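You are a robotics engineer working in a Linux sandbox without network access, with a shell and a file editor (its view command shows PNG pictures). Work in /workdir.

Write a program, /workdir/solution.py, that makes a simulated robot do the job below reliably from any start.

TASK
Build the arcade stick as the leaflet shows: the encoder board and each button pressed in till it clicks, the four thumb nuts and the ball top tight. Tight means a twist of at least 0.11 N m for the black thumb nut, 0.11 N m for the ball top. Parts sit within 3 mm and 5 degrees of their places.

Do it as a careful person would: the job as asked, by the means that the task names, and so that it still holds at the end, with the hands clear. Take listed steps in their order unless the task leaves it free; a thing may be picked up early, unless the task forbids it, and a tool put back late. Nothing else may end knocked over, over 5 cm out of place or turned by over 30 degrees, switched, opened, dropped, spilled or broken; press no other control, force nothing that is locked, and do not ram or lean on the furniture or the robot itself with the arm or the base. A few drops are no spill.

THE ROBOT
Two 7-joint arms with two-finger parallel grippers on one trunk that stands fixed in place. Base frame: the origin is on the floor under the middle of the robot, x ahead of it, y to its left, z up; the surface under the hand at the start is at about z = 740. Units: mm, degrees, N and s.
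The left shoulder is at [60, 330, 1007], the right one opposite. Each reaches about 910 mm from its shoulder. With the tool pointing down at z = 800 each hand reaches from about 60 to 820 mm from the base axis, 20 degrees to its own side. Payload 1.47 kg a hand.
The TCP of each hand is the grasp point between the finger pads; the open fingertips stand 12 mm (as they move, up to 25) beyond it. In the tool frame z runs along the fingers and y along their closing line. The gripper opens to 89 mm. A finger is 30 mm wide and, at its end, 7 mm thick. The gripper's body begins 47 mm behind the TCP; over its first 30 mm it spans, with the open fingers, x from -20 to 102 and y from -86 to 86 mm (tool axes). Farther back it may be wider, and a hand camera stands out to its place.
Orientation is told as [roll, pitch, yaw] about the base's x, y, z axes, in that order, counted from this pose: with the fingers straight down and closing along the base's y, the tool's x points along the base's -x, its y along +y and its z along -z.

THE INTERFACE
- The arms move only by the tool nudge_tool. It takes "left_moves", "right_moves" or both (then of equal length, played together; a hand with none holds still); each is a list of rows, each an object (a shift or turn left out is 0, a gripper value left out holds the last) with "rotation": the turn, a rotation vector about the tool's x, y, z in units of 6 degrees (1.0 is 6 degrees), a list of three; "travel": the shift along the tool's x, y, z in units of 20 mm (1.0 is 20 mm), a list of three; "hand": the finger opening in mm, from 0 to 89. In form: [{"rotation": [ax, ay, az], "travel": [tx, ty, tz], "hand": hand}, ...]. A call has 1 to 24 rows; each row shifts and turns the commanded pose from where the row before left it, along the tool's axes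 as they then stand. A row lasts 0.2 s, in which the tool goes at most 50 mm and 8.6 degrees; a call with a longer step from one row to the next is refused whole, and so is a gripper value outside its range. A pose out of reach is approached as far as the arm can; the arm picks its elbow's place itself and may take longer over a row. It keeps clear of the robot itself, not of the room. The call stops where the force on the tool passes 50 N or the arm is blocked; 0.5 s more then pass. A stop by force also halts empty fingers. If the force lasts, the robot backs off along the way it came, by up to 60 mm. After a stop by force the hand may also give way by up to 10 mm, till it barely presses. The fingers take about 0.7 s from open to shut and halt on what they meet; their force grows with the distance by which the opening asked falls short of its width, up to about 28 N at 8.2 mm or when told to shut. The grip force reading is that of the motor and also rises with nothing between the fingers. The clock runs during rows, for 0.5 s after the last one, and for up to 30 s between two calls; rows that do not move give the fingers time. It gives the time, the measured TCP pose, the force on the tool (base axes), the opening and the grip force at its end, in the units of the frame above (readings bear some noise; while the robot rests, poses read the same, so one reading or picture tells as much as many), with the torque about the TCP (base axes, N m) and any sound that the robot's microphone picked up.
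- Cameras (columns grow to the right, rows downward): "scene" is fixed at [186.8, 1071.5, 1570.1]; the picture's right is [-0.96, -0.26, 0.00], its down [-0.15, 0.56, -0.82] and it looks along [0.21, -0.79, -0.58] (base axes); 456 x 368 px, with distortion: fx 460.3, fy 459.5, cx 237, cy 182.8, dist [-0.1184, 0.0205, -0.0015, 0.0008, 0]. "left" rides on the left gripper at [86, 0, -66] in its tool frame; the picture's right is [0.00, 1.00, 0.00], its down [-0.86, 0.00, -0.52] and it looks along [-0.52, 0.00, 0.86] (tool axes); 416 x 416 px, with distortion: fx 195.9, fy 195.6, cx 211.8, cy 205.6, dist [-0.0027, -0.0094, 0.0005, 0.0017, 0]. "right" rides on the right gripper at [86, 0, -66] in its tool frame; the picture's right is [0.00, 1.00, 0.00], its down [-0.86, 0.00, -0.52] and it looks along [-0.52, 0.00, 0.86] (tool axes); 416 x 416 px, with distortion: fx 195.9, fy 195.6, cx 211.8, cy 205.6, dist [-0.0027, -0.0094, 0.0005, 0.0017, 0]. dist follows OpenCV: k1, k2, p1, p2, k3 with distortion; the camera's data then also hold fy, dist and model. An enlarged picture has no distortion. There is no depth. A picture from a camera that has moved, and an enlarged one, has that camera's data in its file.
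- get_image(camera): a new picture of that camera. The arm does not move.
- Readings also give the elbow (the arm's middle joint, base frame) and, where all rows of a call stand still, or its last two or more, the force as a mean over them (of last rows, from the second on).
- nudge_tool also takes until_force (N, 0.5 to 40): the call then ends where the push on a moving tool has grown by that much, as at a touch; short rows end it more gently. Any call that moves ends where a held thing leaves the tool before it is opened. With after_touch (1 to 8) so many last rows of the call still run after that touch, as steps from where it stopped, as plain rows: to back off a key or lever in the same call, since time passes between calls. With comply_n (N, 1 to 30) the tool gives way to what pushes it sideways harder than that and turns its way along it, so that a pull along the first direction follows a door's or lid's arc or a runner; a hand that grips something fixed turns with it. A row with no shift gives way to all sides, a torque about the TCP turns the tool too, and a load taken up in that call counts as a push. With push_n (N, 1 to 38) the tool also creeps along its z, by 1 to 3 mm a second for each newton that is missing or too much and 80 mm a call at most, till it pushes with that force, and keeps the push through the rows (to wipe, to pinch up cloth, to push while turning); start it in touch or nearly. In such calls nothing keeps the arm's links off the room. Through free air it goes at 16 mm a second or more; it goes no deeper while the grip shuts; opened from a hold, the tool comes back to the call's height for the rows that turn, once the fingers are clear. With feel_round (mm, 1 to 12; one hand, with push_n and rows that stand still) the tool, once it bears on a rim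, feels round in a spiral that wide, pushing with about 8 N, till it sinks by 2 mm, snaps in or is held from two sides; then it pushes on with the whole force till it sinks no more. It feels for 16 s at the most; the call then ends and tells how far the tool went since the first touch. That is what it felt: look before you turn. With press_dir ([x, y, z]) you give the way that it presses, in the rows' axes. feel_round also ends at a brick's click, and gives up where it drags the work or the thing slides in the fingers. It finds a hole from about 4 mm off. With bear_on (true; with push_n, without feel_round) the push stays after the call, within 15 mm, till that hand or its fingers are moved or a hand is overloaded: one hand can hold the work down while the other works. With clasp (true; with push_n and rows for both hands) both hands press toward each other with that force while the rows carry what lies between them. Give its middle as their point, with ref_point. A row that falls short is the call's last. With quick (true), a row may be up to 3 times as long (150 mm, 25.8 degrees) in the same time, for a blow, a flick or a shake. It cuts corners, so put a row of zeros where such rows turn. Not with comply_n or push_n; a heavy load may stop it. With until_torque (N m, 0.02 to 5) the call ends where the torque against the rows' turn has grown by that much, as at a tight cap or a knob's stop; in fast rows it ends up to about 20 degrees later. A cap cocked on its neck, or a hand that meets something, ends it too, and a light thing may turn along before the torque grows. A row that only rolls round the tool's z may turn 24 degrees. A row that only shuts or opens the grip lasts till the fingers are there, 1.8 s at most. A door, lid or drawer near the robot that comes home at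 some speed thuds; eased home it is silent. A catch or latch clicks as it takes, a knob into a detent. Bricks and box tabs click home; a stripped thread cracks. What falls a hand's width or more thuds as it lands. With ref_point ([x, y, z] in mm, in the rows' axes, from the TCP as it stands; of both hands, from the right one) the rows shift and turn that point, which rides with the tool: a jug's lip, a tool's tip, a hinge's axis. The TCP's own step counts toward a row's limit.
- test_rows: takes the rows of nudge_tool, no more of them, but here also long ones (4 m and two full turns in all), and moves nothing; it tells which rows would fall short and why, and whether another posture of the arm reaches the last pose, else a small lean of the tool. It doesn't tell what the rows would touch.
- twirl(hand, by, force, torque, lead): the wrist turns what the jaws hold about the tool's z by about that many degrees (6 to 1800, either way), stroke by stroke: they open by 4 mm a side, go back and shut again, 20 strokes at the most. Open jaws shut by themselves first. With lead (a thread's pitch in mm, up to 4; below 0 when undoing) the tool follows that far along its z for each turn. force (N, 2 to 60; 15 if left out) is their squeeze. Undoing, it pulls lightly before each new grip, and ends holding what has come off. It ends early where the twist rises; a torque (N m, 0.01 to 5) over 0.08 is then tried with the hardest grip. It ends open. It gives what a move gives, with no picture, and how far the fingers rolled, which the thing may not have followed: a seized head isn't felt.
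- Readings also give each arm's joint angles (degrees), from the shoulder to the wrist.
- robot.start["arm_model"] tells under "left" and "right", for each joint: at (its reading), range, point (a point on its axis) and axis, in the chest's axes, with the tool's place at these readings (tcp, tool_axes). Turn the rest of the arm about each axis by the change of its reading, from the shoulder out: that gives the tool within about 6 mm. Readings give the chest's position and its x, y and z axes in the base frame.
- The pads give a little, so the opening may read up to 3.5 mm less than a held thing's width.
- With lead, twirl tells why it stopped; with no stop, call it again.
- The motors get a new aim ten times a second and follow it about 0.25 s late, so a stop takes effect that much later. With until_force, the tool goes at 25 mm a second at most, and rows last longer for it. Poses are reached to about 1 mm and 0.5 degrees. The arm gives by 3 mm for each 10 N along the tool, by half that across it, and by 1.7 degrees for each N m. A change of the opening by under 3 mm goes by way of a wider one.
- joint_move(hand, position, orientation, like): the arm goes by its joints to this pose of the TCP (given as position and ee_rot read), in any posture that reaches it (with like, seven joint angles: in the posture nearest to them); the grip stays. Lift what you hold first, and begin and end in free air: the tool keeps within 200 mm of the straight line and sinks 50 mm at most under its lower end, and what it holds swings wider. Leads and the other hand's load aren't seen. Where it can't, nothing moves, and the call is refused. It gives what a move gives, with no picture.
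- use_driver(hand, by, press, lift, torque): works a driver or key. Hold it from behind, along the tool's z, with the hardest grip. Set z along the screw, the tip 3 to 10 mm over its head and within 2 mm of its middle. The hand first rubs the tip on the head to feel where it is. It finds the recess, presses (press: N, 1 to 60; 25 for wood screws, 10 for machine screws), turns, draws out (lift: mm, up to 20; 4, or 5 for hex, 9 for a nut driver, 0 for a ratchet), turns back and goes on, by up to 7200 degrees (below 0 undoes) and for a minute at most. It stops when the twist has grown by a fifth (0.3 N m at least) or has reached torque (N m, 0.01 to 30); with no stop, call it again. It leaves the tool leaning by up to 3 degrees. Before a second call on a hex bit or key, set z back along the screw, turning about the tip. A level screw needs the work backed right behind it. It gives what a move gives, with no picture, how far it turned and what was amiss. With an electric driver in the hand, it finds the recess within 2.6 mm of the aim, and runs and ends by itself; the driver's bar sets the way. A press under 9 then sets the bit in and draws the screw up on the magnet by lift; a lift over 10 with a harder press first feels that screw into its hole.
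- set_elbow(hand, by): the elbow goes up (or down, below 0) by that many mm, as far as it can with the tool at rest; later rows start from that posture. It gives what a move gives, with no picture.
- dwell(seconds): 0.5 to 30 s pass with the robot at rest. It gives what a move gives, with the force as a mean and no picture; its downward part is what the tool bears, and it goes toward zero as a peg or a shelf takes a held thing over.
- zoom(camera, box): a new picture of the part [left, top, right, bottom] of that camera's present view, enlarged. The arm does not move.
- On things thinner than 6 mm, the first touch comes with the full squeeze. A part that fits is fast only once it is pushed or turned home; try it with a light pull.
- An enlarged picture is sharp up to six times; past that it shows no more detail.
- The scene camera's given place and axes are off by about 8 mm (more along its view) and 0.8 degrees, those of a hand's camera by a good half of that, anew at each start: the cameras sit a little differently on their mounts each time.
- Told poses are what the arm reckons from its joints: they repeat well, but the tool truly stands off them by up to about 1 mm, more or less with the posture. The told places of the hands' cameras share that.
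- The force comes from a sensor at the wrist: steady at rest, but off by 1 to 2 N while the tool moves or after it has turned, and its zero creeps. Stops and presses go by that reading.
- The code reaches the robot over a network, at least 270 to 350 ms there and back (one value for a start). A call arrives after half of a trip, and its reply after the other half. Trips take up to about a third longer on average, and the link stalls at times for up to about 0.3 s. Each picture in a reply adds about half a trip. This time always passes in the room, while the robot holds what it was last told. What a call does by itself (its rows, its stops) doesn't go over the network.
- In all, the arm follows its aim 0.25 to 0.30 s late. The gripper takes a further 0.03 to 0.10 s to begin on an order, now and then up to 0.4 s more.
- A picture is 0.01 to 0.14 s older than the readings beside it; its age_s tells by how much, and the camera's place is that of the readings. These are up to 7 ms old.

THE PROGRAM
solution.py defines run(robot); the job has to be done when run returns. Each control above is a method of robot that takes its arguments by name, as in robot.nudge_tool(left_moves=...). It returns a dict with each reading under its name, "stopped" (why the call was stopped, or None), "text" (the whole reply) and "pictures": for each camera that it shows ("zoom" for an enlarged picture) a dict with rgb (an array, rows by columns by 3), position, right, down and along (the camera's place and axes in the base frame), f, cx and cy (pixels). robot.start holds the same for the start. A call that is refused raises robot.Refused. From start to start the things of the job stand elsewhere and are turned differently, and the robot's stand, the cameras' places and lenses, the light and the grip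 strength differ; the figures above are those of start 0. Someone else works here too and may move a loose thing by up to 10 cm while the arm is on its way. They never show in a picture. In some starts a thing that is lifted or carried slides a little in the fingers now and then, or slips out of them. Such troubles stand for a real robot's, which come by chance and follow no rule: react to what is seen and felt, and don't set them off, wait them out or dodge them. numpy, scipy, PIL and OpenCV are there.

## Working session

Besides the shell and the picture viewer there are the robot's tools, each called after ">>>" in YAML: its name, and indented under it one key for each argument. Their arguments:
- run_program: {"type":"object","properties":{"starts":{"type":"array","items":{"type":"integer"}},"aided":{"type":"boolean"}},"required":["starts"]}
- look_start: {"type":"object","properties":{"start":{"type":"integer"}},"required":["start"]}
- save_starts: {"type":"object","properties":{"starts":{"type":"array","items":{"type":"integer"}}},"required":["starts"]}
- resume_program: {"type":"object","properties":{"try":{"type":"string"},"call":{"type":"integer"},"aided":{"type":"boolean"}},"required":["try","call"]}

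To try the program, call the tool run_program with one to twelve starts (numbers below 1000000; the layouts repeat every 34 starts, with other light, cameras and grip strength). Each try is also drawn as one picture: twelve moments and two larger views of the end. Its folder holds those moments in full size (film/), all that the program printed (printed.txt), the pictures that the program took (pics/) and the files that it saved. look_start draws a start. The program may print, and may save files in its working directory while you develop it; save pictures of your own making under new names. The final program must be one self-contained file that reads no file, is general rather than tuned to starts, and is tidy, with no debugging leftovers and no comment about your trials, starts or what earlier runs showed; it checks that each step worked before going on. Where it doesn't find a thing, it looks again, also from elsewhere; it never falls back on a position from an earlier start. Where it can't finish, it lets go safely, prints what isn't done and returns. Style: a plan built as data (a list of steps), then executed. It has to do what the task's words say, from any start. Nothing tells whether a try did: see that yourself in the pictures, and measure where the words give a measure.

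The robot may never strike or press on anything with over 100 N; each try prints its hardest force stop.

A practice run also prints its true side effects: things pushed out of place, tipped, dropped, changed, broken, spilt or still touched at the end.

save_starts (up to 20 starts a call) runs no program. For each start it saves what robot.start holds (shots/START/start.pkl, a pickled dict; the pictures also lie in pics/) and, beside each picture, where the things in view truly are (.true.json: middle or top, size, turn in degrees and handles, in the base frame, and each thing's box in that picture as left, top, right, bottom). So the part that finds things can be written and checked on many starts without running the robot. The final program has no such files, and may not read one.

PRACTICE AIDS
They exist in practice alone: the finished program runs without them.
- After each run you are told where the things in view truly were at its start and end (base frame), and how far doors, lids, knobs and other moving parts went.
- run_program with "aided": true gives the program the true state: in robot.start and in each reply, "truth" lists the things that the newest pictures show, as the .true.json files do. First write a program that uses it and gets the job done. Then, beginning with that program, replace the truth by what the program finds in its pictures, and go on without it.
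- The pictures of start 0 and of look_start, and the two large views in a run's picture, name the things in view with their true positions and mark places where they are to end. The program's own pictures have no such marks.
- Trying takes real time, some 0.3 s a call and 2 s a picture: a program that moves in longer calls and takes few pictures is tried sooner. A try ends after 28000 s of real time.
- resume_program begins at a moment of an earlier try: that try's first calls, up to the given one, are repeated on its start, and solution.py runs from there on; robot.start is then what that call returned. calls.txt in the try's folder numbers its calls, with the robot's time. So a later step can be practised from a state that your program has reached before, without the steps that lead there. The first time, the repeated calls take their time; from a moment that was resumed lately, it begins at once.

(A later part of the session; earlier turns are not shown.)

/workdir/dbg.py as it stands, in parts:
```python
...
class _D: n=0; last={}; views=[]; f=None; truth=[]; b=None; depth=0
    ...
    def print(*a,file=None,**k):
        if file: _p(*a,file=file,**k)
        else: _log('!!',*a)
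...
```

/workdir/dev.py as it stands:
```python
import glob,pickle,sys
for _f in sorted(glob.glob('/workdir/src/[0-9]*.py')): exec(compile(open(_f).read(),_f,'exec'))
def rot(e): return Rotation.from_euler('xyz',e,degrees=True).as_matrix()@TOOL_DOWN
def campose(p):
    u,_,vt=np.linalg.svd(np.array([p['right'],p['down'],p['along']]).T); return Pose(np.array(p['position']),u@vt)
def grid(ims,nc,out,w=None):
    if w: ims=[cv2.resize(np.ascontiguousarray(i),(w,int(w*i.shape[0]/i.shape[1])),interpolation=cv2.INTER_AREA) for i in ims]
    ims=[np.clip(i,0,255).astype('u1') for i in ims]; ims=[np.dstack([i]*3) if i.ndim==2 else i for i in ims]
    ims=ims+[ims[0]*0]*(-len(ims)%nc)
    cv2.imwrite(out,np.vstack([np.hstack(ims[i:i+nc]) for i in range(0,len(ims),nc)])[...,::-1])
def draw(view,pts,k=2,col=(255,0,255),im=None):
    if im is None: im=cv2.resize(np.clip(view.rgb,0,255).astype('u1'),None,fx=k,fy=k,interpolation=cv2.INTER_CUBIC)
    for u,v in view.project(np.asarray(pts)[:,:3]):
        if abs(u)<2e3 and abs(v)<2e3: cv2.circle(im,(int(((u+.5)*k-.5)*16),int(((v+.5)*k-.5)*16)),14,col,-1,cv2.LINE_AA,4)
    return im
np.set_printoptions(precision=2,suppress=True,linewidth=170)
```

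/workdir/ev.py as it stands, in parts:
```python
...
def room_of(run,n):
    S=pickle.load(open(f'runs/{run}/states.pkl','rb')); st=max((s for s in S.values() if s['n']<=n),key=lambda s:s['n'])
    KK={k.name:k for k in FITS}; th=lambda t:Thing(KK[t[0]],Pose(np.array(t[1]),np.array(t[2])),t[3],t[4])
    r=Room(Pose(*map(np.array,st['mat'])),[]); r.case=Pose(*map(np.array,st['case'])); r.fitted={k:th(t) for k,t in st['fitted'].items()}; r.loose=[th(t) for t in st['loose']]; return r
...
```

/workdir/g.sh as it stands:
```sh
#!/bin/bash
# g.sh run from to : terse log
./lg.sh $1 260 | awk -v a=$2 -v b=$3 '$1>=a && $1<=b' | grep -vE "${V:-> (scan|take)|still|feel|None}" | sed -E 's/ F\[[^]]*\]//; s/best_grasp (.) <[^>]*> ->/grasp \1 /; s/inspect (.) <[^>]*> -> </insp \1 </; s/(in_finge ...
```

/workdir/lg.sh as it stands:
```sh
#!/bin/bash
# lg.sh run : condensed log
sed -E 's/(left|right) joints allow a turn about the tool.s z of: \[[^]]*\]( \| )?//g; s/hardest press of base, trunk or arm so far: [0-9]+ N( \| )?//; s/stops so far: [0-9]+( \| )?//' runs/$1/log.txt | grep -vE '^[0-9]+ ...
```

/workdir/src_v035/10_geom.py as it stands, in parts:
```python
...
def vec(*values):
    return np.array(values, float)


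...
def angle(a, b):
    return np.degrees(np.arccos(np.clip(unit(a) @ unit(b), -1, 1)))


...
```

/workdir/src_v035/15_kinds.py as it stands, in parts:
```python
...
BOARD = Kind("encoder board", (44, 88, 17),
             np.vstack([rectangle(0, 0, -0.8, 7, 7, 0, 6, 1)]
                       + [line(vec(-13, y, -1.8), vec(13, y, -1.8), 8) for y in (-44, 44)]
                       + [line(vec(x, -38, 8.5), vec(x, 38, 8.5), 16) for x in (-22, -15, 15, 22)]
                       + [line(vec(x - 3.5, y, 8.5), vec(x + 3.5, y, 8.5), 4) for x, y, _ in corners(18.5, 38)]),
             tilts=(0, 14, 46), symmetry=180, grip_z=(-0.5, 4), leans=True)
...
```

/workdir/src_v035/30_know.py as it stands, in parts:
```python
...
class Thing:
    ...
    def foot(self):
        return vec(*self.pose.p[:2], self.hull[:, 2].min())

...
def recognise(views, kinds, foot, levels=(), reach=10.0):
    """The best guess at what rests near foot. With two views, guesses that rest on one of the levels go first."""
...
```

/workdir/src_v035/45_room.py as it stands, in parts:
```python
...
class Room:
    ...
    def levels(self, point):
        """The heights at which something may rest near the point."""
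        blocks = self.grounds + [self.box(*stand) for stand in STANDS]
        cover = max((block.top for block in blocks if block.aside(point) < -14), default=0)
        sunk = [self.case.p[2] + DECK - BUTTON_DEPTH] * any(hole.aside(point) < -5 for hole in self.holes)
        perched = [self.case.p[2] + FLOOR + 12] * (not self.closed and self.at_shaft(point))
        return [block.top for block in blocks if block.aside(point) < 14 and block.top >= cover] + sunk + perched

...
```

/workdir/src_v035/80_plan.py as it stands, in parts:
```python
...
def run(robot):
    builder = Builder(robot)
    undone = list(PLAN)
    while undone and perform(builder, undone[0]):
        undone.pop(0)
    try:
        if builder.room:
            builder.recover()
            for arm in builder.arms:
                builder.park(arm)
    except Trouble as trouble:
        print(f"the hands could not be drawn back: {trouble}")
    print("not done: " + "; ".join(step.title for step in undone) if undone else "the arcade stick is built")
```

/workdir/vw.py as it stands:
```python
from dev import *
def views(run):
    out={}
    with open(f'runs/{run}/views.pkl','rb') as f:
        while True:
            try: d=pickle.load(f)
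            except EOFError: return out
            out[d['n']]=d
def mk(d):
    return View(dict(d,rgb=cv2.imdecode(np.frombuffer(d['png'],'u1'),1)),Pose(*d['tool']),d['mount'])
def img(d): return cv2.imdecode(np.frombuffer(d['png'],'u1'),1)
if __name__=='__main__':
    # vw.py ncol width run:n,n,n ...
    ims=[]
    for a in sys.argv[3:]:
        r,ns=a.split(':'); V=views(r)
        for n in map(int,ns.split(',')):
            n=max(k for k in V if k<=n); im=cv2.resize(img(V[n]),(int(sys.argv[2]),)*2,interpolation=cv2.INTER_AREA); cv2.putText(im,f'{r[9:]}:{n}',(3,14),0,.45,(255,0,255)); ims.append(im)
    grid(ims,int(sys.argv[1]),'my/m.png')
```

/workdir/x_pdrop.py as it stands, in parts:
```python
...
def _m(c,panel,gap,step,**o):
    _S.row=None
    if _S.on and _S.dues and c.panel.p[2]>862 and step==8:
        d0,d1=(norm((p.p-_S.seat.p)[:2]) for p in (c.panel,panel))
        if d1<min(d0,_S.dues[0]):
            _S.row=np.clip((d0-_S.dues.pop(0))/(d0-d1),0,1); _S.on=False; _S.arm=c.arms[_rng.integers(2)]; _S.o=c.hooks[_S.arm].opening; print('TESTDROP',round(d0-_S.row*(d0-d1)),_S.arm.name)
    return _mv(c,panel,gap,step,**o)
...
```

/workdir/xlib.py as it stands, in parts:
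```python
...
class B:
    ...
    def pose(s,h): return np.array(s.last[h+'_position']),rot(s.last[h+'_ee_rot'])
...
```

>>> run_program:
  starts: [62,39,45,4,6,8,9,10,12,14,16,22]
  aided: true

```text
start 62: the program ran to its end; ended at 699 s after 324 calls; force stops 0; side effects: none; picture: runs/035_start62/film.png
truly, at the start (base frame, mm): lever unit middle [510.0, -159.0, 797.0], turned 87.0 degrees; button panel middle [408.0, 395.0, 774.0], turned 0.0 degrees; shaft sleeve middle [220.0, 69.0, 747.0], turned 91.0 degrees; dust washer middle [286.0, -5.0, 764.0], turned -90.0 degrees; encoder board middle [594.0, -303.0, 750.0], turned -141.0 degrees; black thumb nut middle [223.0, 312.0, 747.0], turned -83.0 degrees; black thumb nut middle [387.0, 286.0, 758.0], turned -120.0 degrees; black thumb nut middle [558.0, 204.0, 758.0], turned 78.0 degrees; black thumb nut middle [288.0, -109.0, 758.0], turned -105.0 degrees; large button middle [376.0, -124.0, 764.0], turned -67.0 degrees; large button middle [594.0, -139.0, 753.0], turned 20.0 degrees; large button middle [328.0, -264.0, 764.0], turned 5.0 degrees; large button middle [339.0, -210.0, 764.0], turned -100.0 degrees; large button middle [507.0, -352.0, 753.0], turned -36.0 degrees; large button middle [249.0, 211.0, 764.0], turned 106.0 degrees; large button middle [449.0, -136.0, 764.0], turned -162.0 degrees
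truly, at the end (base frame, mm): lever unit middle [429.0, 183.0, 802.0], turned 90.0 degrees; button panel middle [433.0, 105.0, 807.0], turned -90.0 degrees; shaft sleeve middle [220.0, 69.0, 747.0], turned 91.0 degrees; dust washer middle [286.0, -5.0, 764.0], turned -90.0 degrees; encoder board middle [433.0, 63.0, 767.0], turned -90.0 degrees; black thumb nut middle [520.0, -103.0, 758.0], turned -112.0 degrees; black thumb nut middle [387.0, 286.0, 758.0], turned -120.0 degrees; black thumb nut middle [558.0, 204.0, 758.0], turned 78.0 degrees; black thumb nut middle [288.0, -109.0, 758.0], turned -105.0 degrees; large button middle [376.0, -124.0, 764.0], turned -67.0 degrees; large button middle [594.0, -139.0, 753.0], turned 20.0 degrees; large button middle [328.0, -264.0, 764.0], turned 5.0 degrees; large button middle [339.0, -210.0, 764.0], turned -99.0 degrees; large button middle [507.0, -352.0, 753.0], turned -36.0 degrees; large button middle [249.0, 211.0, 764.0], turned 106.0 degrees; large button middle [449.0, -136.0, 764.0], turned -162.0 degrees

start 39: the program ran to its end; ended at 655 s after 296 calls; force stops 0; side effects: none; picture: runs/035_start39/film.png
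truly, at the start (base frame, mm): lever unit middle [529.0, -130.0, 797.0], turned -166.0 degrees; button panel middle [408.0, 395.0, 774.0], turned 0.0 degrees; shaft sleeve middle [325.0, 163.0, 767.0], turned -85.0 degrees; dust washer middle [286.0, -5.0, 764.0], turned -90.0 degrees; encoder board middle [608.0, -182.0, 749.0], turned 80.0 degrees; black thumb nut middle [416.0, 284.0, 758.0], turned 65.0 degrees; black thumb nut middle [203.0, 333.0, 747.0], turned -158.0 degrees; black thumb nut middle [315.0, 295.0, 758.0], turned 52.0 degrees; black thumb nut middle [239.0, -70.0, 758.0], turned 127.0 degrees; large button middle [560.0, 47.0, 764.0], turned 61.0 degrees; large button middle [601.0, -288.0, 753.0], turned 26.0 degrees; large button middle [265.0, 93.0, 764.0], turned -23.0 degrees; large button middle [478.0, -212.0, 764.0], turned 179.0 degrees; large button middle [412.0, -269.0, 764.0], turned 36.0 degrees; large button middle [319.0, -203.0, 764.0], turned 17.0 degrees; large button middle [208.0, -229.0, 755.0], turned 127.0 degrees
truly, at the end (base frame, mm): lever unit middle [429.0, 183.0, 802.0], turned -180.0 degrees; button panel middle [432.0, 105.0, 807.0], turned -90.0 degrees; shaft sleeve middle [325.0, 163.0, 767.0], turned -85.0 degrees; dust washer middle [286.0, -5.0, 764.0], turned -90.0 degrees; encoder board middle [433.0, 63.0, 767.0], turned 90.0 degrees; black thumb nut middle [416.0, 284.0, 758.0], turned 65.0 degrees; black thumb nut middle [310.0, 236.0, 758.0], turned -159.0 degrees; black thumb nut middle [315.0, 295.0, 758.0], turned 52.0 degrees; black thumb nut middle [239.0, -70.0, 758.0], turned 127.0 degrees; large button middle [560.0, 47.0, 764.0], turned 61.0 degrees; large button middle [601.0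, -288.0, 753.0], turned 26.0 degrees; large button middle [265.0, 93.0, 764.0], turned -23.0 degrees; large button middle [478.0, -212.0, 764.0], turned 179.0 degrees; large button middle [412.0, -269.0, 764.0], turned 36.0 degrees; large button middle [319.0, -203.0, 764.0], turned 17.0 degrees; large button middle [208.0, -229.0, 755.0], turned 127.0 degrees

start 45: the program ran to its end; ended at 626 s after 267 calls; force stops 0; side effects: none; picture: runs/035_start45/film.png
truly, at the start (base frame, mm): lever unit middle [604.0, -196.0, 797.0], turned 71.0 degrees; button panel middle [458.0, 345.0, 774.0], turned 0.0 degrees; shaft sleeve middle [549.0, -99.0, 767.0], turned 144.0 degrees; dust washer middle [336.0, -55.0, 764.0], turned -90.0 degrees; encoder board middle [356.0, -354.0, 754.0], turned -106.0 degrees; black thumb nut middle [253.0, 84.0, 747.0], turned 78.0 degrees; black thumb nut middle [370.0, 221.0, 758.0], turned 35.0 degrees; black thumb nut middle [295.0, 308.0, 758.0], turned -142.0 degrees; black thumb nut middle [610.0, -52.0, 758.0], turned 111.0 degrees; large button middle [418.0, -241.0, 764.0], turned -80.0 degrees; large button middle [683.0, -356.0, 753.0], turned 169.0 degrees; large button middle [445.0, -138.0, 764.0], turned 178.0 degrees; large button middle [577.0, -372.0, 753.0], turned 157.0 degrees; large button middle [512.0, -194.0, 764.0], turned -26.0 degrees; large button middle [557.0, -289.0, 764.0], turned -160.0 degrees; large button middle [336.0, -207.0, 764.0], turned 178.0 degrees
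truly, at the end (base frame, mm): lever unit middle [479.0, 133.0, 802.0], turned 90.0 degrees; button panel middle [483.0, 55.0, 807.0], turned -90.0 degrees; shaft sleeve middle [549.0, -99.0, 767.0], turned 144.0 degrees; dust washer middle [336.0, -55.0, 764.0], turned -90.0 degrees; encoder board middle [483.0, 13.0, 767.0], turned -90.0 degrees; black thumb nut middle [253.0, 84.0, 747.0], turned 78.0 degrees; black thumb nut middle [370.0, 221.0, 758.0], turned 35.0 degrees; black thumb nut middle [295.0, 308.0, 758.0], turned -142.0 degrees; black thumb nut middle [610.0, -52.0, 758.0], turned 111.0 degrees; large button middle [418.0, -241.0, 764.0], turned -80.0 degrees; large button middle [683.0, -356.0, 753.0], turned 169.0 degrees; large button middle [445.0, -138.0, 764.0], turned 178.0 degrees; large button middle [577.0, -372.0, 753.0], turned 157.0 degrees; large button middle [512.0, -194.0, 764.0], turned -26.0 degrees; large button middle [557.0, -289.0, 764.0], turned -160.0 degrees; large button middle [336.0, -207.0, 764.0], turned 178.0 degrees

start 4: the program ran to its end; ended at 841 s after 399 calls; force stops 0; side effects: none; picture: runs/035_start4/film.png
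truly, at the start (base frame, mm): lever unit middle [413.0, -256.0, 797.0], turned 19.0 degrees; button panel middle [408.0, 395.0, 774.0], turned 0.0 degrees; shaft sleeve middle [417.0, -195.0, 767.0], turned 4.0 degrees; dust washer middle [286.0, -5.0, 764.0], turned -90.0 degrees; encoder board middle [597.0, -188.0, 754.0], turned -16.0 degrees; black thumb nut middle [402.0, 290.0, 758.0], turned 94.0 degrees; black thumb nut middle [334.0, 284.0, 758.0], turned 93.0 degrees; black thumb nut middle [560.0, -44.0, 758.0], turned 57.0 degrees; black thumb nut middle [239.0, 200.0, 758.0], turned -4.0 degrees; large button middle [240.0, -73.0, 764.0], turned 170.0 degrees; large button middle [340.0, -219.0, 764.0], turned -29.0 degrees; large button middle [252.0, -137.0, 764.0], turned -133.0 degrees; large button middle [491.0, -324.0, 753.0], turned 21.0 degrees; large button middle [495.0, -231.0, 764.0], turned 123.0 degrees; large button middle [272.0, 91.0, 764.0], turned 53.0 degrees; large button middle [270.0, -196.0, 764.0], turned -112.0 degrees
truly, at the end (base frame, mm): lever unit middle [429.0, 183.0, 802.0], turned 0.0 degrees; button panel middle [432.0, 105.0, 807.0], turned -90.0 degrees; shaft sleeve middle [417.0, -195.0, 767.0], turned 4.0 degrees; dust washer middle [286.0, -5.0, 764.0], turned -90.0 degrees; encoder board middle [433.0, 63.0, 767.0], turned 90.0 degrees; black thumb nut middle [402.0, 290.0, 758.0], turned 94.0 degrees; black thumb nut middle [334.0, 284.0, 758.0], turned 93.0 degrees; black thumb nut middle [560.0, -44.0, 758.0], turned 57.0 degrees; black thumb nut middle [239.0, 200.0, 758.0], turned -4.0 degrees; large button middle [240.0, -73.0, 764.0], turned 170.0 degrees; large button middle [340.0, -219.0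, 764.0], turned -28.0 degrees; large button middle [252.0, -137.0, 764.0], turned -133.0 degrees; large button middle [491.0, -324.0, 753.0], turned 21.0 degrees; large button middle [495.0, -231.0, 764.0], turned 123.0 degrees; large button middle [272.0, 91.0, 764.0], turned 53.0 degrees; large button middle [270.0, -196.0, 764.0], turned -112.0 degrees

start 6: the program ran to its end; ended at 622 s after 282 calls; force stops 0; side effects: none; picture: runs/035_start6/film.png
truly, at the start (base frame, mm): lever unit middle [533.0, -100.0, 797.0], turned -90.0 degrees; button panel middle [408.0, 395.0, 774.0], turned 0.0 degrees; shaft sleeve middle [494.0, -148.0, 767.0], turned -46.0 degrees; dust washer middle [286.0, -5.0, 764.0], turned -90.0 degrees; encoder board middle [570.0, -208.0, 758.0], turned -63.0 degrees; black thumb nut middle [477.0, 292.0, 758.0], turned -112.0 degrees; black thumb nut middle [228.0, 200.0, 747.0], turned -124.0 degrees; black thumb nut middle [227.0, 318.0, 747.0], turned -56.0 degrees; black thumb nut middle [247.0, 266.0, 758.0], turned -15.0 degrees; large button middle [471.0, -199.0, 764.0], turned 119.0 degrees; large button middle [381.0, -337.0, 753.0], turned -166.0 degrees; large button middle [273.0, -138.0, 764.0], turned -142.0 degrees; large button middle [481.0, -334.0, 753.0], turned -46.0 degrees; large button middle [264.0, -292.0, 764.0], turned 147.0 degrees; large button middle [448.0, -83.0, 764.0], turned 146.0 degrees; large button middle [371.0, -72.0, 764.0], turned -97.0 degrees
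truly, at the end (base frame, mm): lever unit middle [429.0, 183.0, 802.0], turned -90.0 degrees; button panel middle [432.0, 105.0, 807.0], turned -90.0 degrees; shaft sleeve middle [494.0, -148.0, 767.0], turned -46.0 degrees; dust washer middle [286.0, -5.0, 764.0], turned -90.0 degrees; encoder board middle [433.0, 63.0, 767.0], turned -90.0 degrees; black thumb nut middle [477.0, 292.0, 758.0], turned -112.0 degrees; black thumb nut middle [228.0, 200.0, 747.0], turned -124.0 degrees; black thumb nut middle [227.0, 318.0, 747.0], turned -56.0 degrees; black thumb nut middle [247.0, 266.0, 758.0], turned -15.0 degrees; large button middle [471.0, -199.0, 764.0], turned 119.0 degrees; large button middle [381.0, -337.0, 753.0], turned -166.0 degrees; large button middle [273.0, -138.0, 764.0], turned -142.0 degrees; large button middle [481.0, -334.0, 753.0], turned -46.0 degrees; large button middle [264.0, -292.0, 764.0], turned 147.0 degrees; large button middle [448.0, -83.0, 764.0], turned 146.0 degrees; large button middle [371.0, -72.0, 764.0], turned -97.0 degrees

start 8: the program ran to its end; ended at 642 s after 288 calls; force stops 0; side effects: none; picture: runs/035_start8/film.png
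truly, at the start (base frame, mm): lever unit middle [580.0, -126.0, 797.0], turned -65.0 degrees; button panel middle [458.0, 345.0, 774.0], turned 0.0 degrees; shaft sleeve middle [518.0, -149.0, 767.0], turned 40.0 degrees; dust washer middle [336.0, -55.0, 764.0], turned -90.0 degrees; encoder board middle [563.0, -204.0, 759.0], turned -5.0 degrees; black thumb nut middle [375.0, 87.0, 758.0], turned -122.0 degrees; black thumb nut middle [303.0, 297.0, 758.0], turned 49.0 degrees; black thumb nut middle [492.0, -109.0, 758.0], turned -120.0 degrees; black thumb nut middle [421.0, -138.0, 758.0], turned -9.0 degrees; large button middle [443.0, -231.0, 764.0], turned -139.0 degrees; large button middle [309.0, -154.0, 764.0], turned -50.0 degrees; large button middle [290.0, 16.0, 764.0], turned -147.0 degrees; large button middle [426.0, -377.0, 753.0], turned 21.0 degrees; large button middle [686.0, -189.0, 753.0], turned 26.0 degrees; large button middle [602.0, 10.0, 764.0], turned 69.0 degrees; large button middle [644.0, -256.0, 753.0], turned 75.0 degrees
truly, at the end (base frame, mm): lever unit middle [479.0, 133.0, 802.0], turned -90.0 degrees; button panel middle [483.0, 56.0, 807.0], turned -90.0 degrees; shaft sleeve middle [518.0, -149.0, 767.0], turned 40.0 degrees; dust washer middle [336.0, -55.0, 764.0], turned -90.0 degrees; encoder board middle [483.0, 13.0, 767.0], turned 90.0 degrees; black thumb nut middle [375.0, 87.0, 758.0], turned -122.0 degrees; black thumb nut middle [303.0, 297.0, 758.0], turned 49.0 degrees; black thumb nut middle [492.0, -109.0, 758.0], turned -120.0 degrees; black thumb nut middle [421.0, -138.0, 758.0], turned -9.0 degrees; large button middle [443.0, -231.0, 764.0], turned -139.0 degrees; large button middle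 [309.0, -154.0, 764.0], turned -50.0 degrees; large button middle [290.0, 16.0, 764.0], turned -147.0 degrees; large button middle [426.0, -377.0, 753.0], turned 21.0 degrees; large button middle [686.0, -189.0, 753.0], turned 26.0 degrees; large button middle [602.0, 10.0, 764.0], turned 69.0 degrees; large button middle [644.0, -256.0, 753.0], turned 75.0 degrees

start 9: the program ran to its end; ended at 603 s after 282 calls; force stops 0; side effects: none; picture: runs/035_start9/film.png
truly, at the start (base frame, mm): lever unit middle [323.0, -138.0, 797.0], turned -174.0 degrees; button panel middle [408.0, 345.0, 774.0], turned 0.0 degrees; shaft sleeve middle [308.0, -259.0, 767.0], turned -172.0 degrees; dust washer middle [286.0, -55.0, 764.0], turned -90.0 degrees; encoder board middle [559.0, -124.0, 759.0], turned 90.0 degrees; black thumb nut middle [296.0, 120.0, 758.0], turned 129.0 degrees; black thumb nut middle [384.0, -122.0, 758.0], turned 133.0 degrees; black thumb nut middle [220.0, 152.0, 747.0], turned -9.0 degrees; black thumb nut middle [565.0, 46.0, 758.0], turned -76.0 degrees; large button middle [254.0, -250.0, 764.0], turned 91.0 degrees; large button middle [303.0, -204.0, 764.0], turned 175.0 degrees; large button middle [359.0, -385.0, 753.0], turned -124.0 degrees; large button middle [256.0, -137.0, 764.0], turned -45.0 degrees; large button middle [401.0, -233.0, 764.0], turned -127.0 degrees; large button middle [290.0, -386.0, 755.0], turned -162.0 degrees; large button middle [402.0, -176.0, 764.0], turned 67.0 degrees
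truly, at the end (base frame, mm): lever unit middle [429.0, 133.0, 802.0], turned 180.0 degrees; button panel middle [433.0, 55.0, 807.0], turned -90.0 degrees; shaft sleeve middle [308.0, -259.0, 767.0], turned -172.0 degrees; dust washer middle [286.0, -55.0, 764.0], turned -90.0 degrees; encoder board middle [433.0, 13.0, 767.0], turned 90.0 degrees; black thumb nut middle [296.0, 120.0, 758.0], turned 129.0 degrees; black thumb nut middle [384.0, -122.0, 758.0], turned 133.0 degrees; black thumb nut middle [220.0, 152.0, 747.0], turned -9.0 degrees; black thumb nut middle [565.0, 46.0, 758.0], turned -76.0 degrees; large button middle [254.0, -250.0, 764.0], turned 91.0 degrees; large button middle [303.0, -204.0, 764.0], turned 175.0 degrees; large button middle [359.0, -385.0, 753.0], turned -124.0 degrees; large button middle [256.0, -137.0, 764.0], turned -45.0 degrees; large button middle [401.0, -233.0, 764.0], turned -127.0 degrees; large button middle [290.0, -386.0, 755.0], turned -162.0 degrees; large button middle [402.0, -176.0, 764.0], turned 67.0 degrees

start 10: the program ran to its end; ended at 613 s after 272 calls; force stops 0; side effects: none; picture: runs/035_start10/film.png
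truly, at the start (base frame, mm): lever unit middle [583.0, -150.0, 797.0], turned -90.0 degrees; button panel middle [458.0, 345.0, 774.0], turned 0.0 degrees; shaft sleeve middle [385.0, -197.0, 767.0], turned -34.0 degrees; dust washer middle [336.0, -55.0, 764.0], turned -90.0 degrees; encoder board middle [626.0, -226.0, 754.0], turned -20.0 degrees; black thumb nut middle [316.0, 76.0, 758.0], turned -112.0 degrees; black thumb nut middle [376.0, 11.0, 758.0], turned -78.0 degrees; black thumb nut middle [372.0, 85.0, 758.0], turned -10.0 degrees; black thumb nut middle [323.0, 112.0, 758.0], turned -173.0 degrees; large button middle [260.0, -225.0, 755.0], turned 109.0 degrees; large button middle [332.0, -229.0, 764.0], turned 70.0 degrees; large button middle [455.0, -269.0, 764.0], turned 69.0 degrees; large button middle [425.0, -155.0, 764.0], turned -2.0 degrees; large button middle [448.0, -212.0, 764.0], turned 0.0 degrees; large button middle [387.0, -377.0, 753.0], turned 134.0 degrees; large button middle [322.0, -387.0, 755.0], turned 171.0 degrees
truly, at the end (base frame, mm): lever unit middle [479.0, 133.0, 802.0], turned -90.0 degrees; button panel middle [482.0, 55.0, 807.0], turned -90.0 degrees; shaft sleeve middle [385.0, -197.0, 767.0], turned -34.0 degrees; dust washer middle [336.0, -55.0, 764.0], turned -90.0 degrees; encoder board middle [483.0, 13.0, 767.0], turned 90.0 degrees; black thumb nut middle [316.0, 76.0, 758.0], turned -112.0 degrees; black thumb nut middle [376.0, 11.0, 758.0], turned -77.0 degrees; black thumb nut middle [372.0, 85.0, 758.0], turned -10.0 degrees; black thumb nut middle [323.0, 112.0, 758.0], turned -173.0 degrees; large button middle [260.0, -225.0, 755.0], turned 109.0 degrees; large button middle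 [332.0, -229.0, 764.0], turned 71.0 degrees; large button middle [455.0, -269.0, 764.0], turned 69.0 degrees; large button middle [425.0, -155.0, 764.0], turned -1.0 degrees; large button middle [448.0, -212.0, 764.0], turned 0.0 degrees; large button middle [387.0, -377.0, 753.0], turned 134.0 degrees; large button middle [322.0, -387.0, 755.0], turned 171.0 degrees

start 12: the program ran to its end; ended at 637 s after 285 calls; force stops 0; side effects: none; picture: runs/035_start12/film.png
truly, at the start (base frame, mm): lever unit middle [583.0, -150.0, 797.0], turned -90.0 degrees; button panel middle [458.0, 345.0, 774.0], turned 0.0 degrees; shaft sleeve middle [281.0, 117.0, 756.0], turned 53.0 degrees; dust washer middle [336.0, -55.0, 764.0], turned -90.0 degrees; encoder board middle [632.0, -331.0, 753.0], turned -132.0 degrees; black thumb nut middle [276.0, -49.0, 747.0], turned -69.0 degrees; black thumb nut middle [419.0, 220.0, 758.0], turned -28.0 degrees; black thumb nut middle [489.0, 218.0, 758.0], turned 136.0 degrees; black thumb nut middle [314.0, 235.0, 758.0], turned 98.0 degrees; large button middle [609.0, 6.0, 764.0], turned 84.0 degrees; large button middle [302.0, -197.0, 764.0], turned 23.0 degrees; large button middle [444.0, -281.0, 764.0], turned -86.0 degrees; large button middle [316.0, -289.0, 764.0], turned 157.0 degrees; large button middle [321.0, -371.0, 753.0], turned -151.0 degrees; large button middle [430.0, -191.0, 764.0], turned 93.0 degrees; large button middle [378.0, -179.0, 764.0], turned 29.0 degrees
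truly, at the end (base frame, mm): lever unit middle [478.0, 134.0, 802.0], turned -90.0 degrees; button panel middle [483.0, 55.0, 807.0], turned -90.0 degrees; shaft sleeve middle [281.0, 117.0, 756.0], turned 53.0 degrees; dust washer middle [336.0, -55.0, 764.0], turned -90.0 degrees; encoder board middle [483.0, 13.0, 767.0], turned -90.0 degrees; black thumb nut middle [276.0, -49.0, 747.0], turned -69.0 degrees; black thumb nut middle [419.0, 220.0, 758.0], turned -28.0 degrees; black thumb nut middle [489.0, 218.0, 758.0], turned 136.0 degrees; black thumb nut middle [314.0, 235.0, 758.0], turned 98.0 degrees; large button middle [609.0, 6.0, 764.0], turned 84.0 degrees; large button middle [302.0, -197.0, 764.0], turned 23.0 degrees; large button middle [444.0, -281.0, 764.0], turned -86.0 degrees; large button middle [316.0, -289.0, 764.0], turned 157.0 degrees; large button middle [321.0, -371.0, 753.0], turned -151.0 degrees; large button middle [430.0, -191.0, 764.0], turned 93.0 degrees; large button middle [378.0, -179.0, 764.0], turned 29.0 degrees

start 14: the program ran to its end; ended at 842 s after 339 calls; force stops 0; side effects: none; picture: runs/035_start14/film.png
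truly, at the start (base frame, mm): lever unit middle [447.0, -152.0, 797.0], turned 65.0 degrees; button panel middle [408.0, 395.0, 774.0], turned 0.0 degrees; shaft sleeve middle [274.0, -137.0, 767.0], turned -31.0 degrees; dust washer middle [286.0, -5.0, 764.0], turned -90.0 degrees; encoder board middle [621.0, -266.0, 748.0], turned 131.0 degrees; black thumb nut middle [242.0, 11.0, 758.0], turned -102.0 degrees; black thumb nut middle [576.0, 119.0, 758.0], turned -59.0 degrees; black thumb nut middle [210.0, -139.0, 747.0], turned -162.0 degrees; black thumb nut middle [205.0, 228.0, 747.0], turned -103.0 degrees; large button middle [527.0, -274.0, 764.0], turned 104.0 degrees; large button middle [345.0, -172.0, 764.0], turned 66.0 degrees; large button middle [239.0, -80.0, 764.0], turned -96.0 degrees; large button middle [428.0, -284.0, 764.0], turned 147.0 degrees; large button middle [574.0, -179.0, 764.0], turned -80.0 degrees; large button middle [559.0, 16.0, 764.0], turned -64.0 degrees; large button middle [457.0, -81.0, 764.0], turned -33.0 degrees
truly, at the end (base frame, mm): lever unit middle [430.0, 183.0, 802.0], turned 90.0 degrees; button panel middle [442.0, 111.0, 815.0], turned -85.0 degrees; shaft sleeve middle [274.0, -137.0, 767.0], turned -31.0 degrees; dust washer middle [286.0, -5.0, 764.0], turned -90.0 degrees; encoder board middle [433.0, 63.0, 767.0], turned 90.0 degrees; black thumb nut middle [242.0, 11.0, 758.0], turned -102.0 degrees; black thumb nut middle [576.0, 119.0, 758.0], turned -59.0 degrees; black thumb nut middle [210.0, -139.0, 747.0], turned -162.0 degrees; black thumb nut middle [205.0, 228.0, 747.0], turned -103.0 degrees; large button middle [527.0, -274.0, 764.0], turned 104.0 degrees; large button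 middle [345.0, -172.0, 764.0], turned 66.0 degrees; large button middle [239.0, -80.0, 764.0], turned -96.0 degrees; large button middle [428.0, -284.0, 764.0], turned 147.0 degrees; large button middle [574.0, -179.0, 764.0], turned -80.0 degrees; large button middle [559.0, 16.0, 764.0], turned -64.0 degrees; large button middle [457.0, -81.0, 764.0], turned -33.0 degrees

start 16: the program ran to its end; ended at 487 s after 176 calls; force stops 0; side effects: none; picture: runs/035_start16/film.png
truly, at the start (base frame, mm): lever unit middle [331.0, -253.0, 797.0], turned -169.0 degrees; button panel middle [408.0, 345.0, 774.0], turned 0.0 degrees; shaft sleeve middle [244.0, -155.0, 767.0], turned 91.0 degrees; dust washer middle [286.0, -55.0, 764.0], turned -90.0 degrees; encoder board middle [538.0, -339.0, 756.0], turned -144.0 degrees; black thumb nut middle [559.0, 110.0, 758.0], turned 165.0 degrees; black thumb nut middle [223.0, -125.0, 747.0], turned 122.0 degrees; black thumb nut middle [240.0, 68.0, 758.0], turned 58.0 degrees; black thumb nut middle [558.0, 204.0, 758.0], turned 176.0 degrees; large button middle [363.0, -176.0, 764.0], turned 101.0 degrees; large button middle [299.0, 29.0, 764.0], turned 5.0 degrees; large button middle [559.0, -153.0, 764.0], turned -103.0 degrees; large button middle [432.0, -298.0, 764.0], turned -22.0 degrees; large button middle [612.0, -257.0, 753.0], turned 166.0 degrees; large button middle [470.0, -133.0, 764.0], turned -179.0 degrees; large button middle [363.0, -374.0, 753.0], turned -173.0 degrees
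truly, at the end (base frame, mm): lever unit middle [430.0, 129.0, 804.0], turned 180.0 degrees; button panel middle [444.0, 107.0, 815.0], turned -64.0 degrees; shaft sleeve middle [244.0, -155.0, 767.0], turned 91.0 degrees; dust washer middle [286.0, -55.0, 764.0], turned -90.0 degrees; encoder board middle [538.0, -339.0, 756.0], turned -144.0 degrees; black thumb nut middle [559.0, 110.0, 758.0], turned 165.0 degrees; black thumb nut middle [223.0, -125.0, 747.0], turned 122.0 degrees; black thumb nut middle [240.0, 68.0, 758.0], turned 58.0 degrees; black thumb nut middle [558.0, 204.0, 758.0], turned 176.0 degrees; large button middle [363.0, -176.0, 764.0], turned 100.0 degrees; large button middle [299.0, 29.0, 764.0], turned 5.0 degrees; large button middle [559.0, -153.0, 764.0], turned -103.0 degrees; large button middle [432.0, -298.0, 764.0], turned -22.0 degrees; large button middle [612.0, -257.0, 753.0], turned 166.0 degrees; large button middle [470.0, -133.0, 764.0], turned -179.0 degrees; large button middle [363.0, -374.0, 753.0], turned -173.0 degrees

start 22: the program ran to its end; ended at 677 s after 286 calls; force stops 0; side effects: none; picture: runs/035_start22/film.png
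truly, at the start (base frame, mm): lever unit middle [533.0, -100.0, 797.0], turned -90.0 degrees; button panel middle [408.0, 395.0, 774.0], turned 0.0 degrees; shaft sleeve middle [256.0, 272.0, 767.0], turned 168.0 degrees; dust washer middle [286.0, -5.0, 764.0], turned -90.0 degrees; encoder board middle [412.0, -299.0, 755.0], turned -122.0 degrees; black thumb nut middle [549.0, 188.0, 758.0], turned -108.0 degrees; black thumb nut middle [459.0, 269.0, 758.0], turned -176.0 degrees; black thumb nut middle [268.0, 397.0, 758.0], turned 130.0 degrees; black thumb nut middle [330.0, -140.0, 758.0], turned 170.0 degrees; large button middle [380.0, -78.0, 764.0], turned -80.0 degrees; large button middle [456.0, -164.0, 764.0], turned -45.0 degrees; large button middle [572.0, -299.0, 764.0], turned 175.0 degrees; large button middle [610.0, -175.0, 753.0], turned 148.0 degrees; large button middle [250.0, -176.0, 764.0], turned -169.0 degrees; large button middle [281.0, -62.0, 764.0], turned 31.0 degrees; large button middle [286.0, -243.0, 764.0], turned -125.0 degrees
truly, at the end (base frame, mm): lever unit middle [429.0, 183.0, 802.0], turned -90.0 degrees; button panel middle [427.0, 177.0, 814.0], turned -76.0 degrees; shaft sleeve middle [256.0, 272.0, 767.0], turned 168.0 degrees; dust washer middle [286.0, -5.0, 764.0], turned -90.0 degrees; encoder board middle [433.0, 63.0, 767.0], turned -90.0 degrees; black thumb nut middle [549.0, 188.0, 758.0], turned -108.0 degrees; black thumb nut middle [459.0, 269.0, 758.0], turned -176.0 degrees; black thumb nut middle [268.0, 397.0, 758.0], turned 130.0 degrees; black thumb nut middle [330.0, -140.0, 758.0], turned 170.0 degrees; large button middle [380.0, -78.0, 764.0], turned -80.0 degrees; large button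 middle [456.0, -164.0, 764.0], turned -45.0 degrees; large button middle [572.0, -299.0, 764.0], turned 175.0 degrees; large button middle [610.0, -175.0, 753.0], turned 148.0 degrees; large button middle [250.0, -176.0, 764.0], turned -169.0 degrees; large button middle [281.0, -62.0, 764.0], turned 31.0 degrees; large button middle [286.0, -243.0, 764.0], turned -125.0 degrees
```

```bash
cd /workdir; for r in 16 14 22 4; do echo "## $r"; grep -E '!!|CRASH' runs/035_start$r/log.txt | sed -E 's/fit the //; s/ at \([-0-9, ]*\)//; s/!! //' | cut -c1-110; done; for r in 62 39 45 6 8 9 10 12; do echo "## $r $(grep -E '!!|CRASH' runs/035_start$r/log.txt | sed -E 's/^.*!! //; s/fit the //; s/ at \([-0-9, ]*\)//; s/button panel: the panel is not between the hands/-/; s/HOOKS //; s/TESTDROP/D/; s/the arcade stick is built//; s/, /,/g' | tr '\n' ' ')"; done
```

```text
## 16
87 303s encoder board: TEST gives up
127 388s HOOKS [(0, 18, -2.4), (0, 22, 2.6)]
153 438s TESTDROP 74 left
168 474s button panel: the panel is not between the hands
172 479s button panel: TEST gives up
176 486s the arcade stick is built
## 14
125 316s HOOKS [(0, 18, -3.1), (0, 18, 4.1)]
149 361s TESTDROP 210 right
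162 391s button panel: the panel is not between the hands
172 418s HOOKS [(-8, 18, 5.3), (24, 22, 3.9)]
196 460s TESTDROP 108 left
250 658s button panel: the panel does not lie flat on the case
261 688s HOOKS [(-8, 22, 12.0), (16, 18, -0.6)]
281 722s button panel: a finger met something beside the panel
289 745s HOOKS [(-8, 22, 12.1), (16, 18, -0.6)]
308 779s button panel: a finger met something beside the panel
316 800s HOOKS [(-8, 22, 12.1), (16, 18, -0.6)]
335 835s button panel: a finger met something beside the panel
339 842s the arcade stick is built
## 22
123 318s HOOKS [(0, 18, -2.7), (0, 22, 2.6)]
145 364s TESTDROP 159 left
159 397s button panel: the panel is not between the hands
169 424s HOOKS [(-16, 22, 4.8), (8, 22, 18.2)]
192 469s TESTDROP 81 left
205 498s button panel: the panel is not between the hands
215 534s HOOKS [(0, 22, -1.5), (0, 22, 7.2)]
232 564s button panel: a finger met something beside the panel
240 588s HOOKS [(0, 22, -1.5), (0, 22, 6.6)]
257 617s button panel: a finger met something beside the panel
265 640s HOOKS [(0, 22, -1.5), (0, 22, 6.9)]
282 670s button panel: a finger met something beside the panel
286 677s the arcade stick is built
## 4
194 420s HOOKS [(0, 18, -2.9), (0, 22, 2.4)]
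216 465s TESTDROP 144 right
230 498s button panel: the panel is not between the hands
240 526s HOOKS [(0, 22, 12.2), (0, 22, 7.2)]
259 564s TESTDROP 108 right
271 588s button panel: the panel is not between the hands
281 617s HOOKS [(8, 22, 7.2), (0, 22, 13.4)]
315 679s button panel: the panel is not between the hands
325 710s HOOKS [(8, 22, 7.1), (0, 22, 12.2)]
396 833s NUT end None
399 841s the arcade stick is built
## 62 lever unit: the lever unit has slid in the fingers lever unit: the lever unit has slid in the fingers [(0,18,-2.9),(0,18,4.2)] D 210 left - [(-8,18,3.4),(8,22,4.3)] D 12 right NUT end <gray thumb [ 519.4 -102.6  757.8] t0 1.00>  
## 39 [(0,18,-2.3),(0,18,3.5)] D 229 left - [(0,22,4.7),(0,22,19.7)] D 139 left - [(0,22,30.0),(0,22,7.2)] NUT the thumb nut has slipped out of the fingers NUT end None  
## 45 encoder board: the encoder board is no longer where it was seen [(0,18,-2.5),(0,18,3.7)] D 111 left - [(0,22,17.6),(0,22,15.5)] D 16 right  
## 6 [(0,18,-3.5),(0,22,3.1)] D 97 right - [(8,22,3.6),(0,22,17.4)] D 30 right - [(-24,22,30.0),(32,18,2.8)]  
## 8 [(0,18,-3.3),(0,22,2.7)] D 69 right - [(-32,18,2.7),(24,22,5.8)] D 6 right - [(0,22,4.4),(0,22,8.2)]  
## 9 [(0,18,-2.8),(0,22,3.1)] D 53 left - [(-8,22,3.7),(16,22,0.2)] D 36 right - [(-24,22,28.2),(32,18,1.5)]  
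## 10 [(0,18,-2.4),(0,22,2.8)] D 87 left - [(0,22,9.0),(0,22,5.4)] D 11 right - [(0,22,4.1),(0,22,8.2)]  
## 12 [(0,18,-2.9),(0,22,2.7)] D 190 left - [(0,18,3.2),(-16,18,1.3)] D 125 right - [(-24,22,7.4),(32,22,4.9)]  
```

```bash
cd /workdir; V='still|feel' W=170 ./g.sh 035_start16 50 88 | grep -v '> scan' | head -14; echo; grep -E '=====' runs/035_start4/log.txt | cut -c1-60; W=150 ./g.sh 035_start4 50 185 | grep -E 'insp|set_down' | head -12; echo; W=150 ./g.sh 035_start39 235 296 | grep -E 'insp|grasp|set_down|hand|!!' | head -14; echo; V='> scan' W=150 ./g.sh 035_start22 222 229;  V='> scan' W=150 ./g.sh 035_start14 268 278
```

```text
54 170s > recover 
55 184s ===== encoder board at (0, -42) cpu 80
60 194s inspect R < encoder [538.6 -338.2 757.1] t11 0.74> -> None 
66 214s inspect R < encoder [538.1 -338.5 756.4] t8 0.53> -> None 
85 297s inspect R < encoder [353.8 57.6 745.7] t43 0.34> -> None 
87 303s !! encoder board at (0, -42): TEST gives up
87 303s > recover 
88 314s ===== lever unit at (-4, 78) cpu 165


0 0s ===== find the case and the parts cpu 1
54 177s ===== fit the encoder board at (0, -42) cpu 78
121 293s ===== fit the lever unit at (-4, 78) cpu 83
188 410s ===== fit the button panel at (0, 0) cpu 88
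378 806s ===== edge cpu 149
59 185s insp R < encoder [595.8 -188.6 754.9] t8 0.63> TRUE[board [-1.2 -0.6 0.9] t11] 
118 288s insp R < encoder [433.9 63.9 768.1] t1 0.58> TRUE[board [0.9 0.9 1.1] t0] 
126 302s insp R <white lever [412.6 -255.6 775.5] t0 0.51> TRUE[unit [-0.4 0.4 -21.5] t0] 
185 404s insp R <white lever [427.5 183.8 780.5] t0 0.65> TRUE[unit [-1.5 0.8 -21.5] t0] 

277 612s insp R <black thumb [202.9 332.6 747.3] t180 0.71> TRUE[nut [-0.1 -0.4 0.3] t180] 
277 612s grasp R G([208.1 332.5 769.9]y178.0t12 c19.5 gap1.8 o26) 
277 612s grasp L G([202.1 332.7 772.7]y178.0t22 c26.2 gap3.3 o26) 
284 628s > set_down R
285 632s nudge_tool stopped in row 19 (right hand): the held thing left the tool
285 632s !! NUT the thumb nut has slipped out of the fingers
296 654s !! the arcade stick is built

222 549s feel R [348.6 160.5 870.7]y-76.6t18 -> -0.41 at [-0.1 -0. -0.4]
224 549s sight [427.4 176.1 814.3]y13.7t4 -> < button [427.3 177.2 814.9] t4 0.54> TRUE[unit [-1.7 -5.8 12.9] t0] TRUE[panel [0.3 0.2 0.9] t4] 
227 555s feel L [509.4 200.5 828.5]y104.2t26 -> 8.77 at [1.2 -0.2 8.7]

269 703s feel R [356.8 124.5 858.2]y-85.0t22 -> 0.01 at [0.1 0.5 0. ]
271 703s sight [441.3 110.6 813.8]y4.8t4 -> < button [442.3 110.3 814.9] t4 0.54> TRUE[panel [0.3 -0.7 -0.1] t4] 
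273 708s feel L [523.7 114.3 840.2]y94.6t18 -> 0.09 at [-1.1 0.2 0. ]
276 713s feel R [359. 124.4 828.3]y-85.0t22 -> 8.61 at [-1.4 0.4 8.5]
```

```bash
cd /workdir; export OMP_NUM_THREADS=1 OPENBLAS_NUM_THREADS=1; python3 vw.py 4 330 035_start16:58,60,64,66 035_start22:213,215 035_start14:259,261; V='> scan' W=130 ./g.sh 035_start4 59 118 | head -24; cat > t.py <<'E'
from ev import *
np.set_printoptions(suppress=True,precision=1)
V=views('035_start16'); room=room_of('035_start16',60); print(sorted(k for k in V if 54<k<68))
for a,b,f in ((58,60,vec(538.6,-338.2,742)),(64,66,vec(538.1,-338.5,742))):
    a=max(k for k in V if k<=a); b=max(k for k in V if k<=b); vs=[mk(V[a]),mk(V[b])]
    for z in (740,744,751):
      for reach in (16,4):
        t=recognise(vs[:1],[BOARD],vec(*f[:2],z),reach=reach); u=recognise(vs,[BOARD],t.foot,room.levels(t.foot),8)
        print(a,b,z,reach,t.pose.p,round(angle(t.pose.axis,Z)),round(t.score,2),'->',u.pose.p,round(angle(u.pose.axis,Z)),round(u.score,2),round(u.foot[2],1),np.array(room.levels(t.foot)))
E
python3 t.py
```

```text
59 185s insp R < encoder [595.8 -188.6 754.9] t8 0.63> TRUE[board [-1.2 -0.6 0.9] t11] 
59 185s grasp R G([609.5 -192.5 776.3]y164.6t8 c5.2 gap3.9 o55) 
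59 185s grasp L G([601.4 -190.3 779.9]y164.6t12 c12.9 gap1.8 o51) 
61 193s feel R [612.7 -193.5 799.1]y164.6t8 -> -0.75 at [-0.1 0.4 -0.8]
62 193s still (v62) [-0.7 0.4 0. ] 0.49
64 197s feel R [609.5 -192.5 776.3]y164.6t8 -> -0.23 at [0.5 0.2 -0.3]
65 200s take R < encoder [595.8 -188.6 754.9] t8 1.00> 44 -> None o=44.9
66 201s > carry R [433.2 74.4 813.2]y-89.4t0
70 211s in_fingers v70 < encoder [434.4 62.3 789.4] t1 0.68> TRUE[board [0.4 2.3 2.4] t2] 
71 213s feel R [433.2 74.4 803.2]y-89.4t0 -> -0.11 at [0.3 -0.3 -0.1]
74 218s feel R [433.2 74.4 789.2]y-89.4t0 -> 7.99 at [-0.4 0.2 8. ]
78 224s feel R [432.6 74.9 789.2]y-89.4t0 -> 6.29 at [-0.3 1. 6.3]
81 229s feel R [433.2 73.4 789.2]y-89.4t0 -> 9.19 at [0.7 -0.6 9.2]
84 234s feel R [433.8 75.3 789.2]y-89.4t0 -> 8.19 at [0.1 -0.1 8.2]
87 238s feel R [432. 74.2 789.2]y-89.4t0 -> 8.59 at [0.5 0.5 8.6]
90 244s feel R [434.3 73.7 789.2]y-89.4t0 -> 9.19 at [-0.6 -0.2 9.2]
93 250s feel R [432.8 75.8 789.2]y-89.4t0 -> 5.69 at [-0.3 0.1 5.7]
96 254s feel R [432.4 73. 789.2]y-89.4t0 -> 9.29 at [0.9 -1. 9.3]
99 259s feel R [434.7 75. 789.2]y-89.4t0 -> 7.99 at [-0.7 0.4 8. ]
102 264s feel R [431.6 75.1 789.2]y-89.4t0 -> 6.99 at [0.7 0.3 7. ]
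105 268s feel R [433.9 72.7 789.2]y-89.4t0 -> 9.29 at [0.3 -0.5 9.3]
108 273s nudge_tool heard: snap 
109 274s feel R [433.7 76.2 789.2]y-89.4t0 -> 3.09 at [-1.3 0.3 3.1]
118 288s insp R < encoder [433.9 63.9 768.1] t1 0.58> TRUE[board [0.9 0.9 1.1] t0] 
[58, 60, 62, 64, 66]
58 60 740 16 [ 538.2 -339.2  755.2] 9 0.79 -> [ 538.1 -339.2  755.7] 9 0.0 740.3 [750.9]
58 60 740 4 [ 538.2 -339.2  755.2] 9 0.79 -> [ 538.1 -339.2  755.7] 9 0.0 740.3 [750.9]
58 60 744 16 [ 538.2 -339.2  755.3] 9 0.84 -> [ 538.1 -339.2  755.7] 9 0.0 740.3 [750.9]
58 60 744 4 [ 538.2 -339.2  755.3] 9 0.84 -> [ 538.1 -339.2  755.7] 9 0.0 740.3 [750.9]
58 60 751 16 [ 538.2 -339.2  755.5] 9 0.85 -> [ 538.1 -339.2  755.7] 9 0.0 740.3 [750.9]
58 60 751 4 [ 538.2 -339.2  755.5] 9 0.85 -> [ 538.1 -339.2  755.7] 9 0.0 740.3 [750.9]
64 66 740 16 [ 537.9 -339.1  754.5] 9 0.69 -> [ 537.9 -339.1  755.4] 9 0.0 740.0 [750.9]
64 66 740 4 [ 537.9 -339.1  754.5] 9 0.69 -> [ 537.9 -339.1  755.4] 9 0.0 740.0 [750.9]
64 66 744 16 [ 538.  -339.1  755.2] 9 0.75 -> [ 537.9 -339.1  755.4] 9 0.0 740.0 [750.9]
64 66 744 4 [ 538.  -339.1  755.2] 9 0.75 -> [ 537.9 -339.1  755.4] 9 0.0 740.0 [750.9]
64 66 751 16 [ 538.  -339.   755.5] 9 0.85 -> [ 537.9 -339.1  755.4] 9 0.0 740.0 [750.9]
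64 66 751 4 [ 538.  -339.   755.5] 9 0.85 -> [ 537.9 -339.1  755.4] 9 0.0 740.0 [750.9]
```

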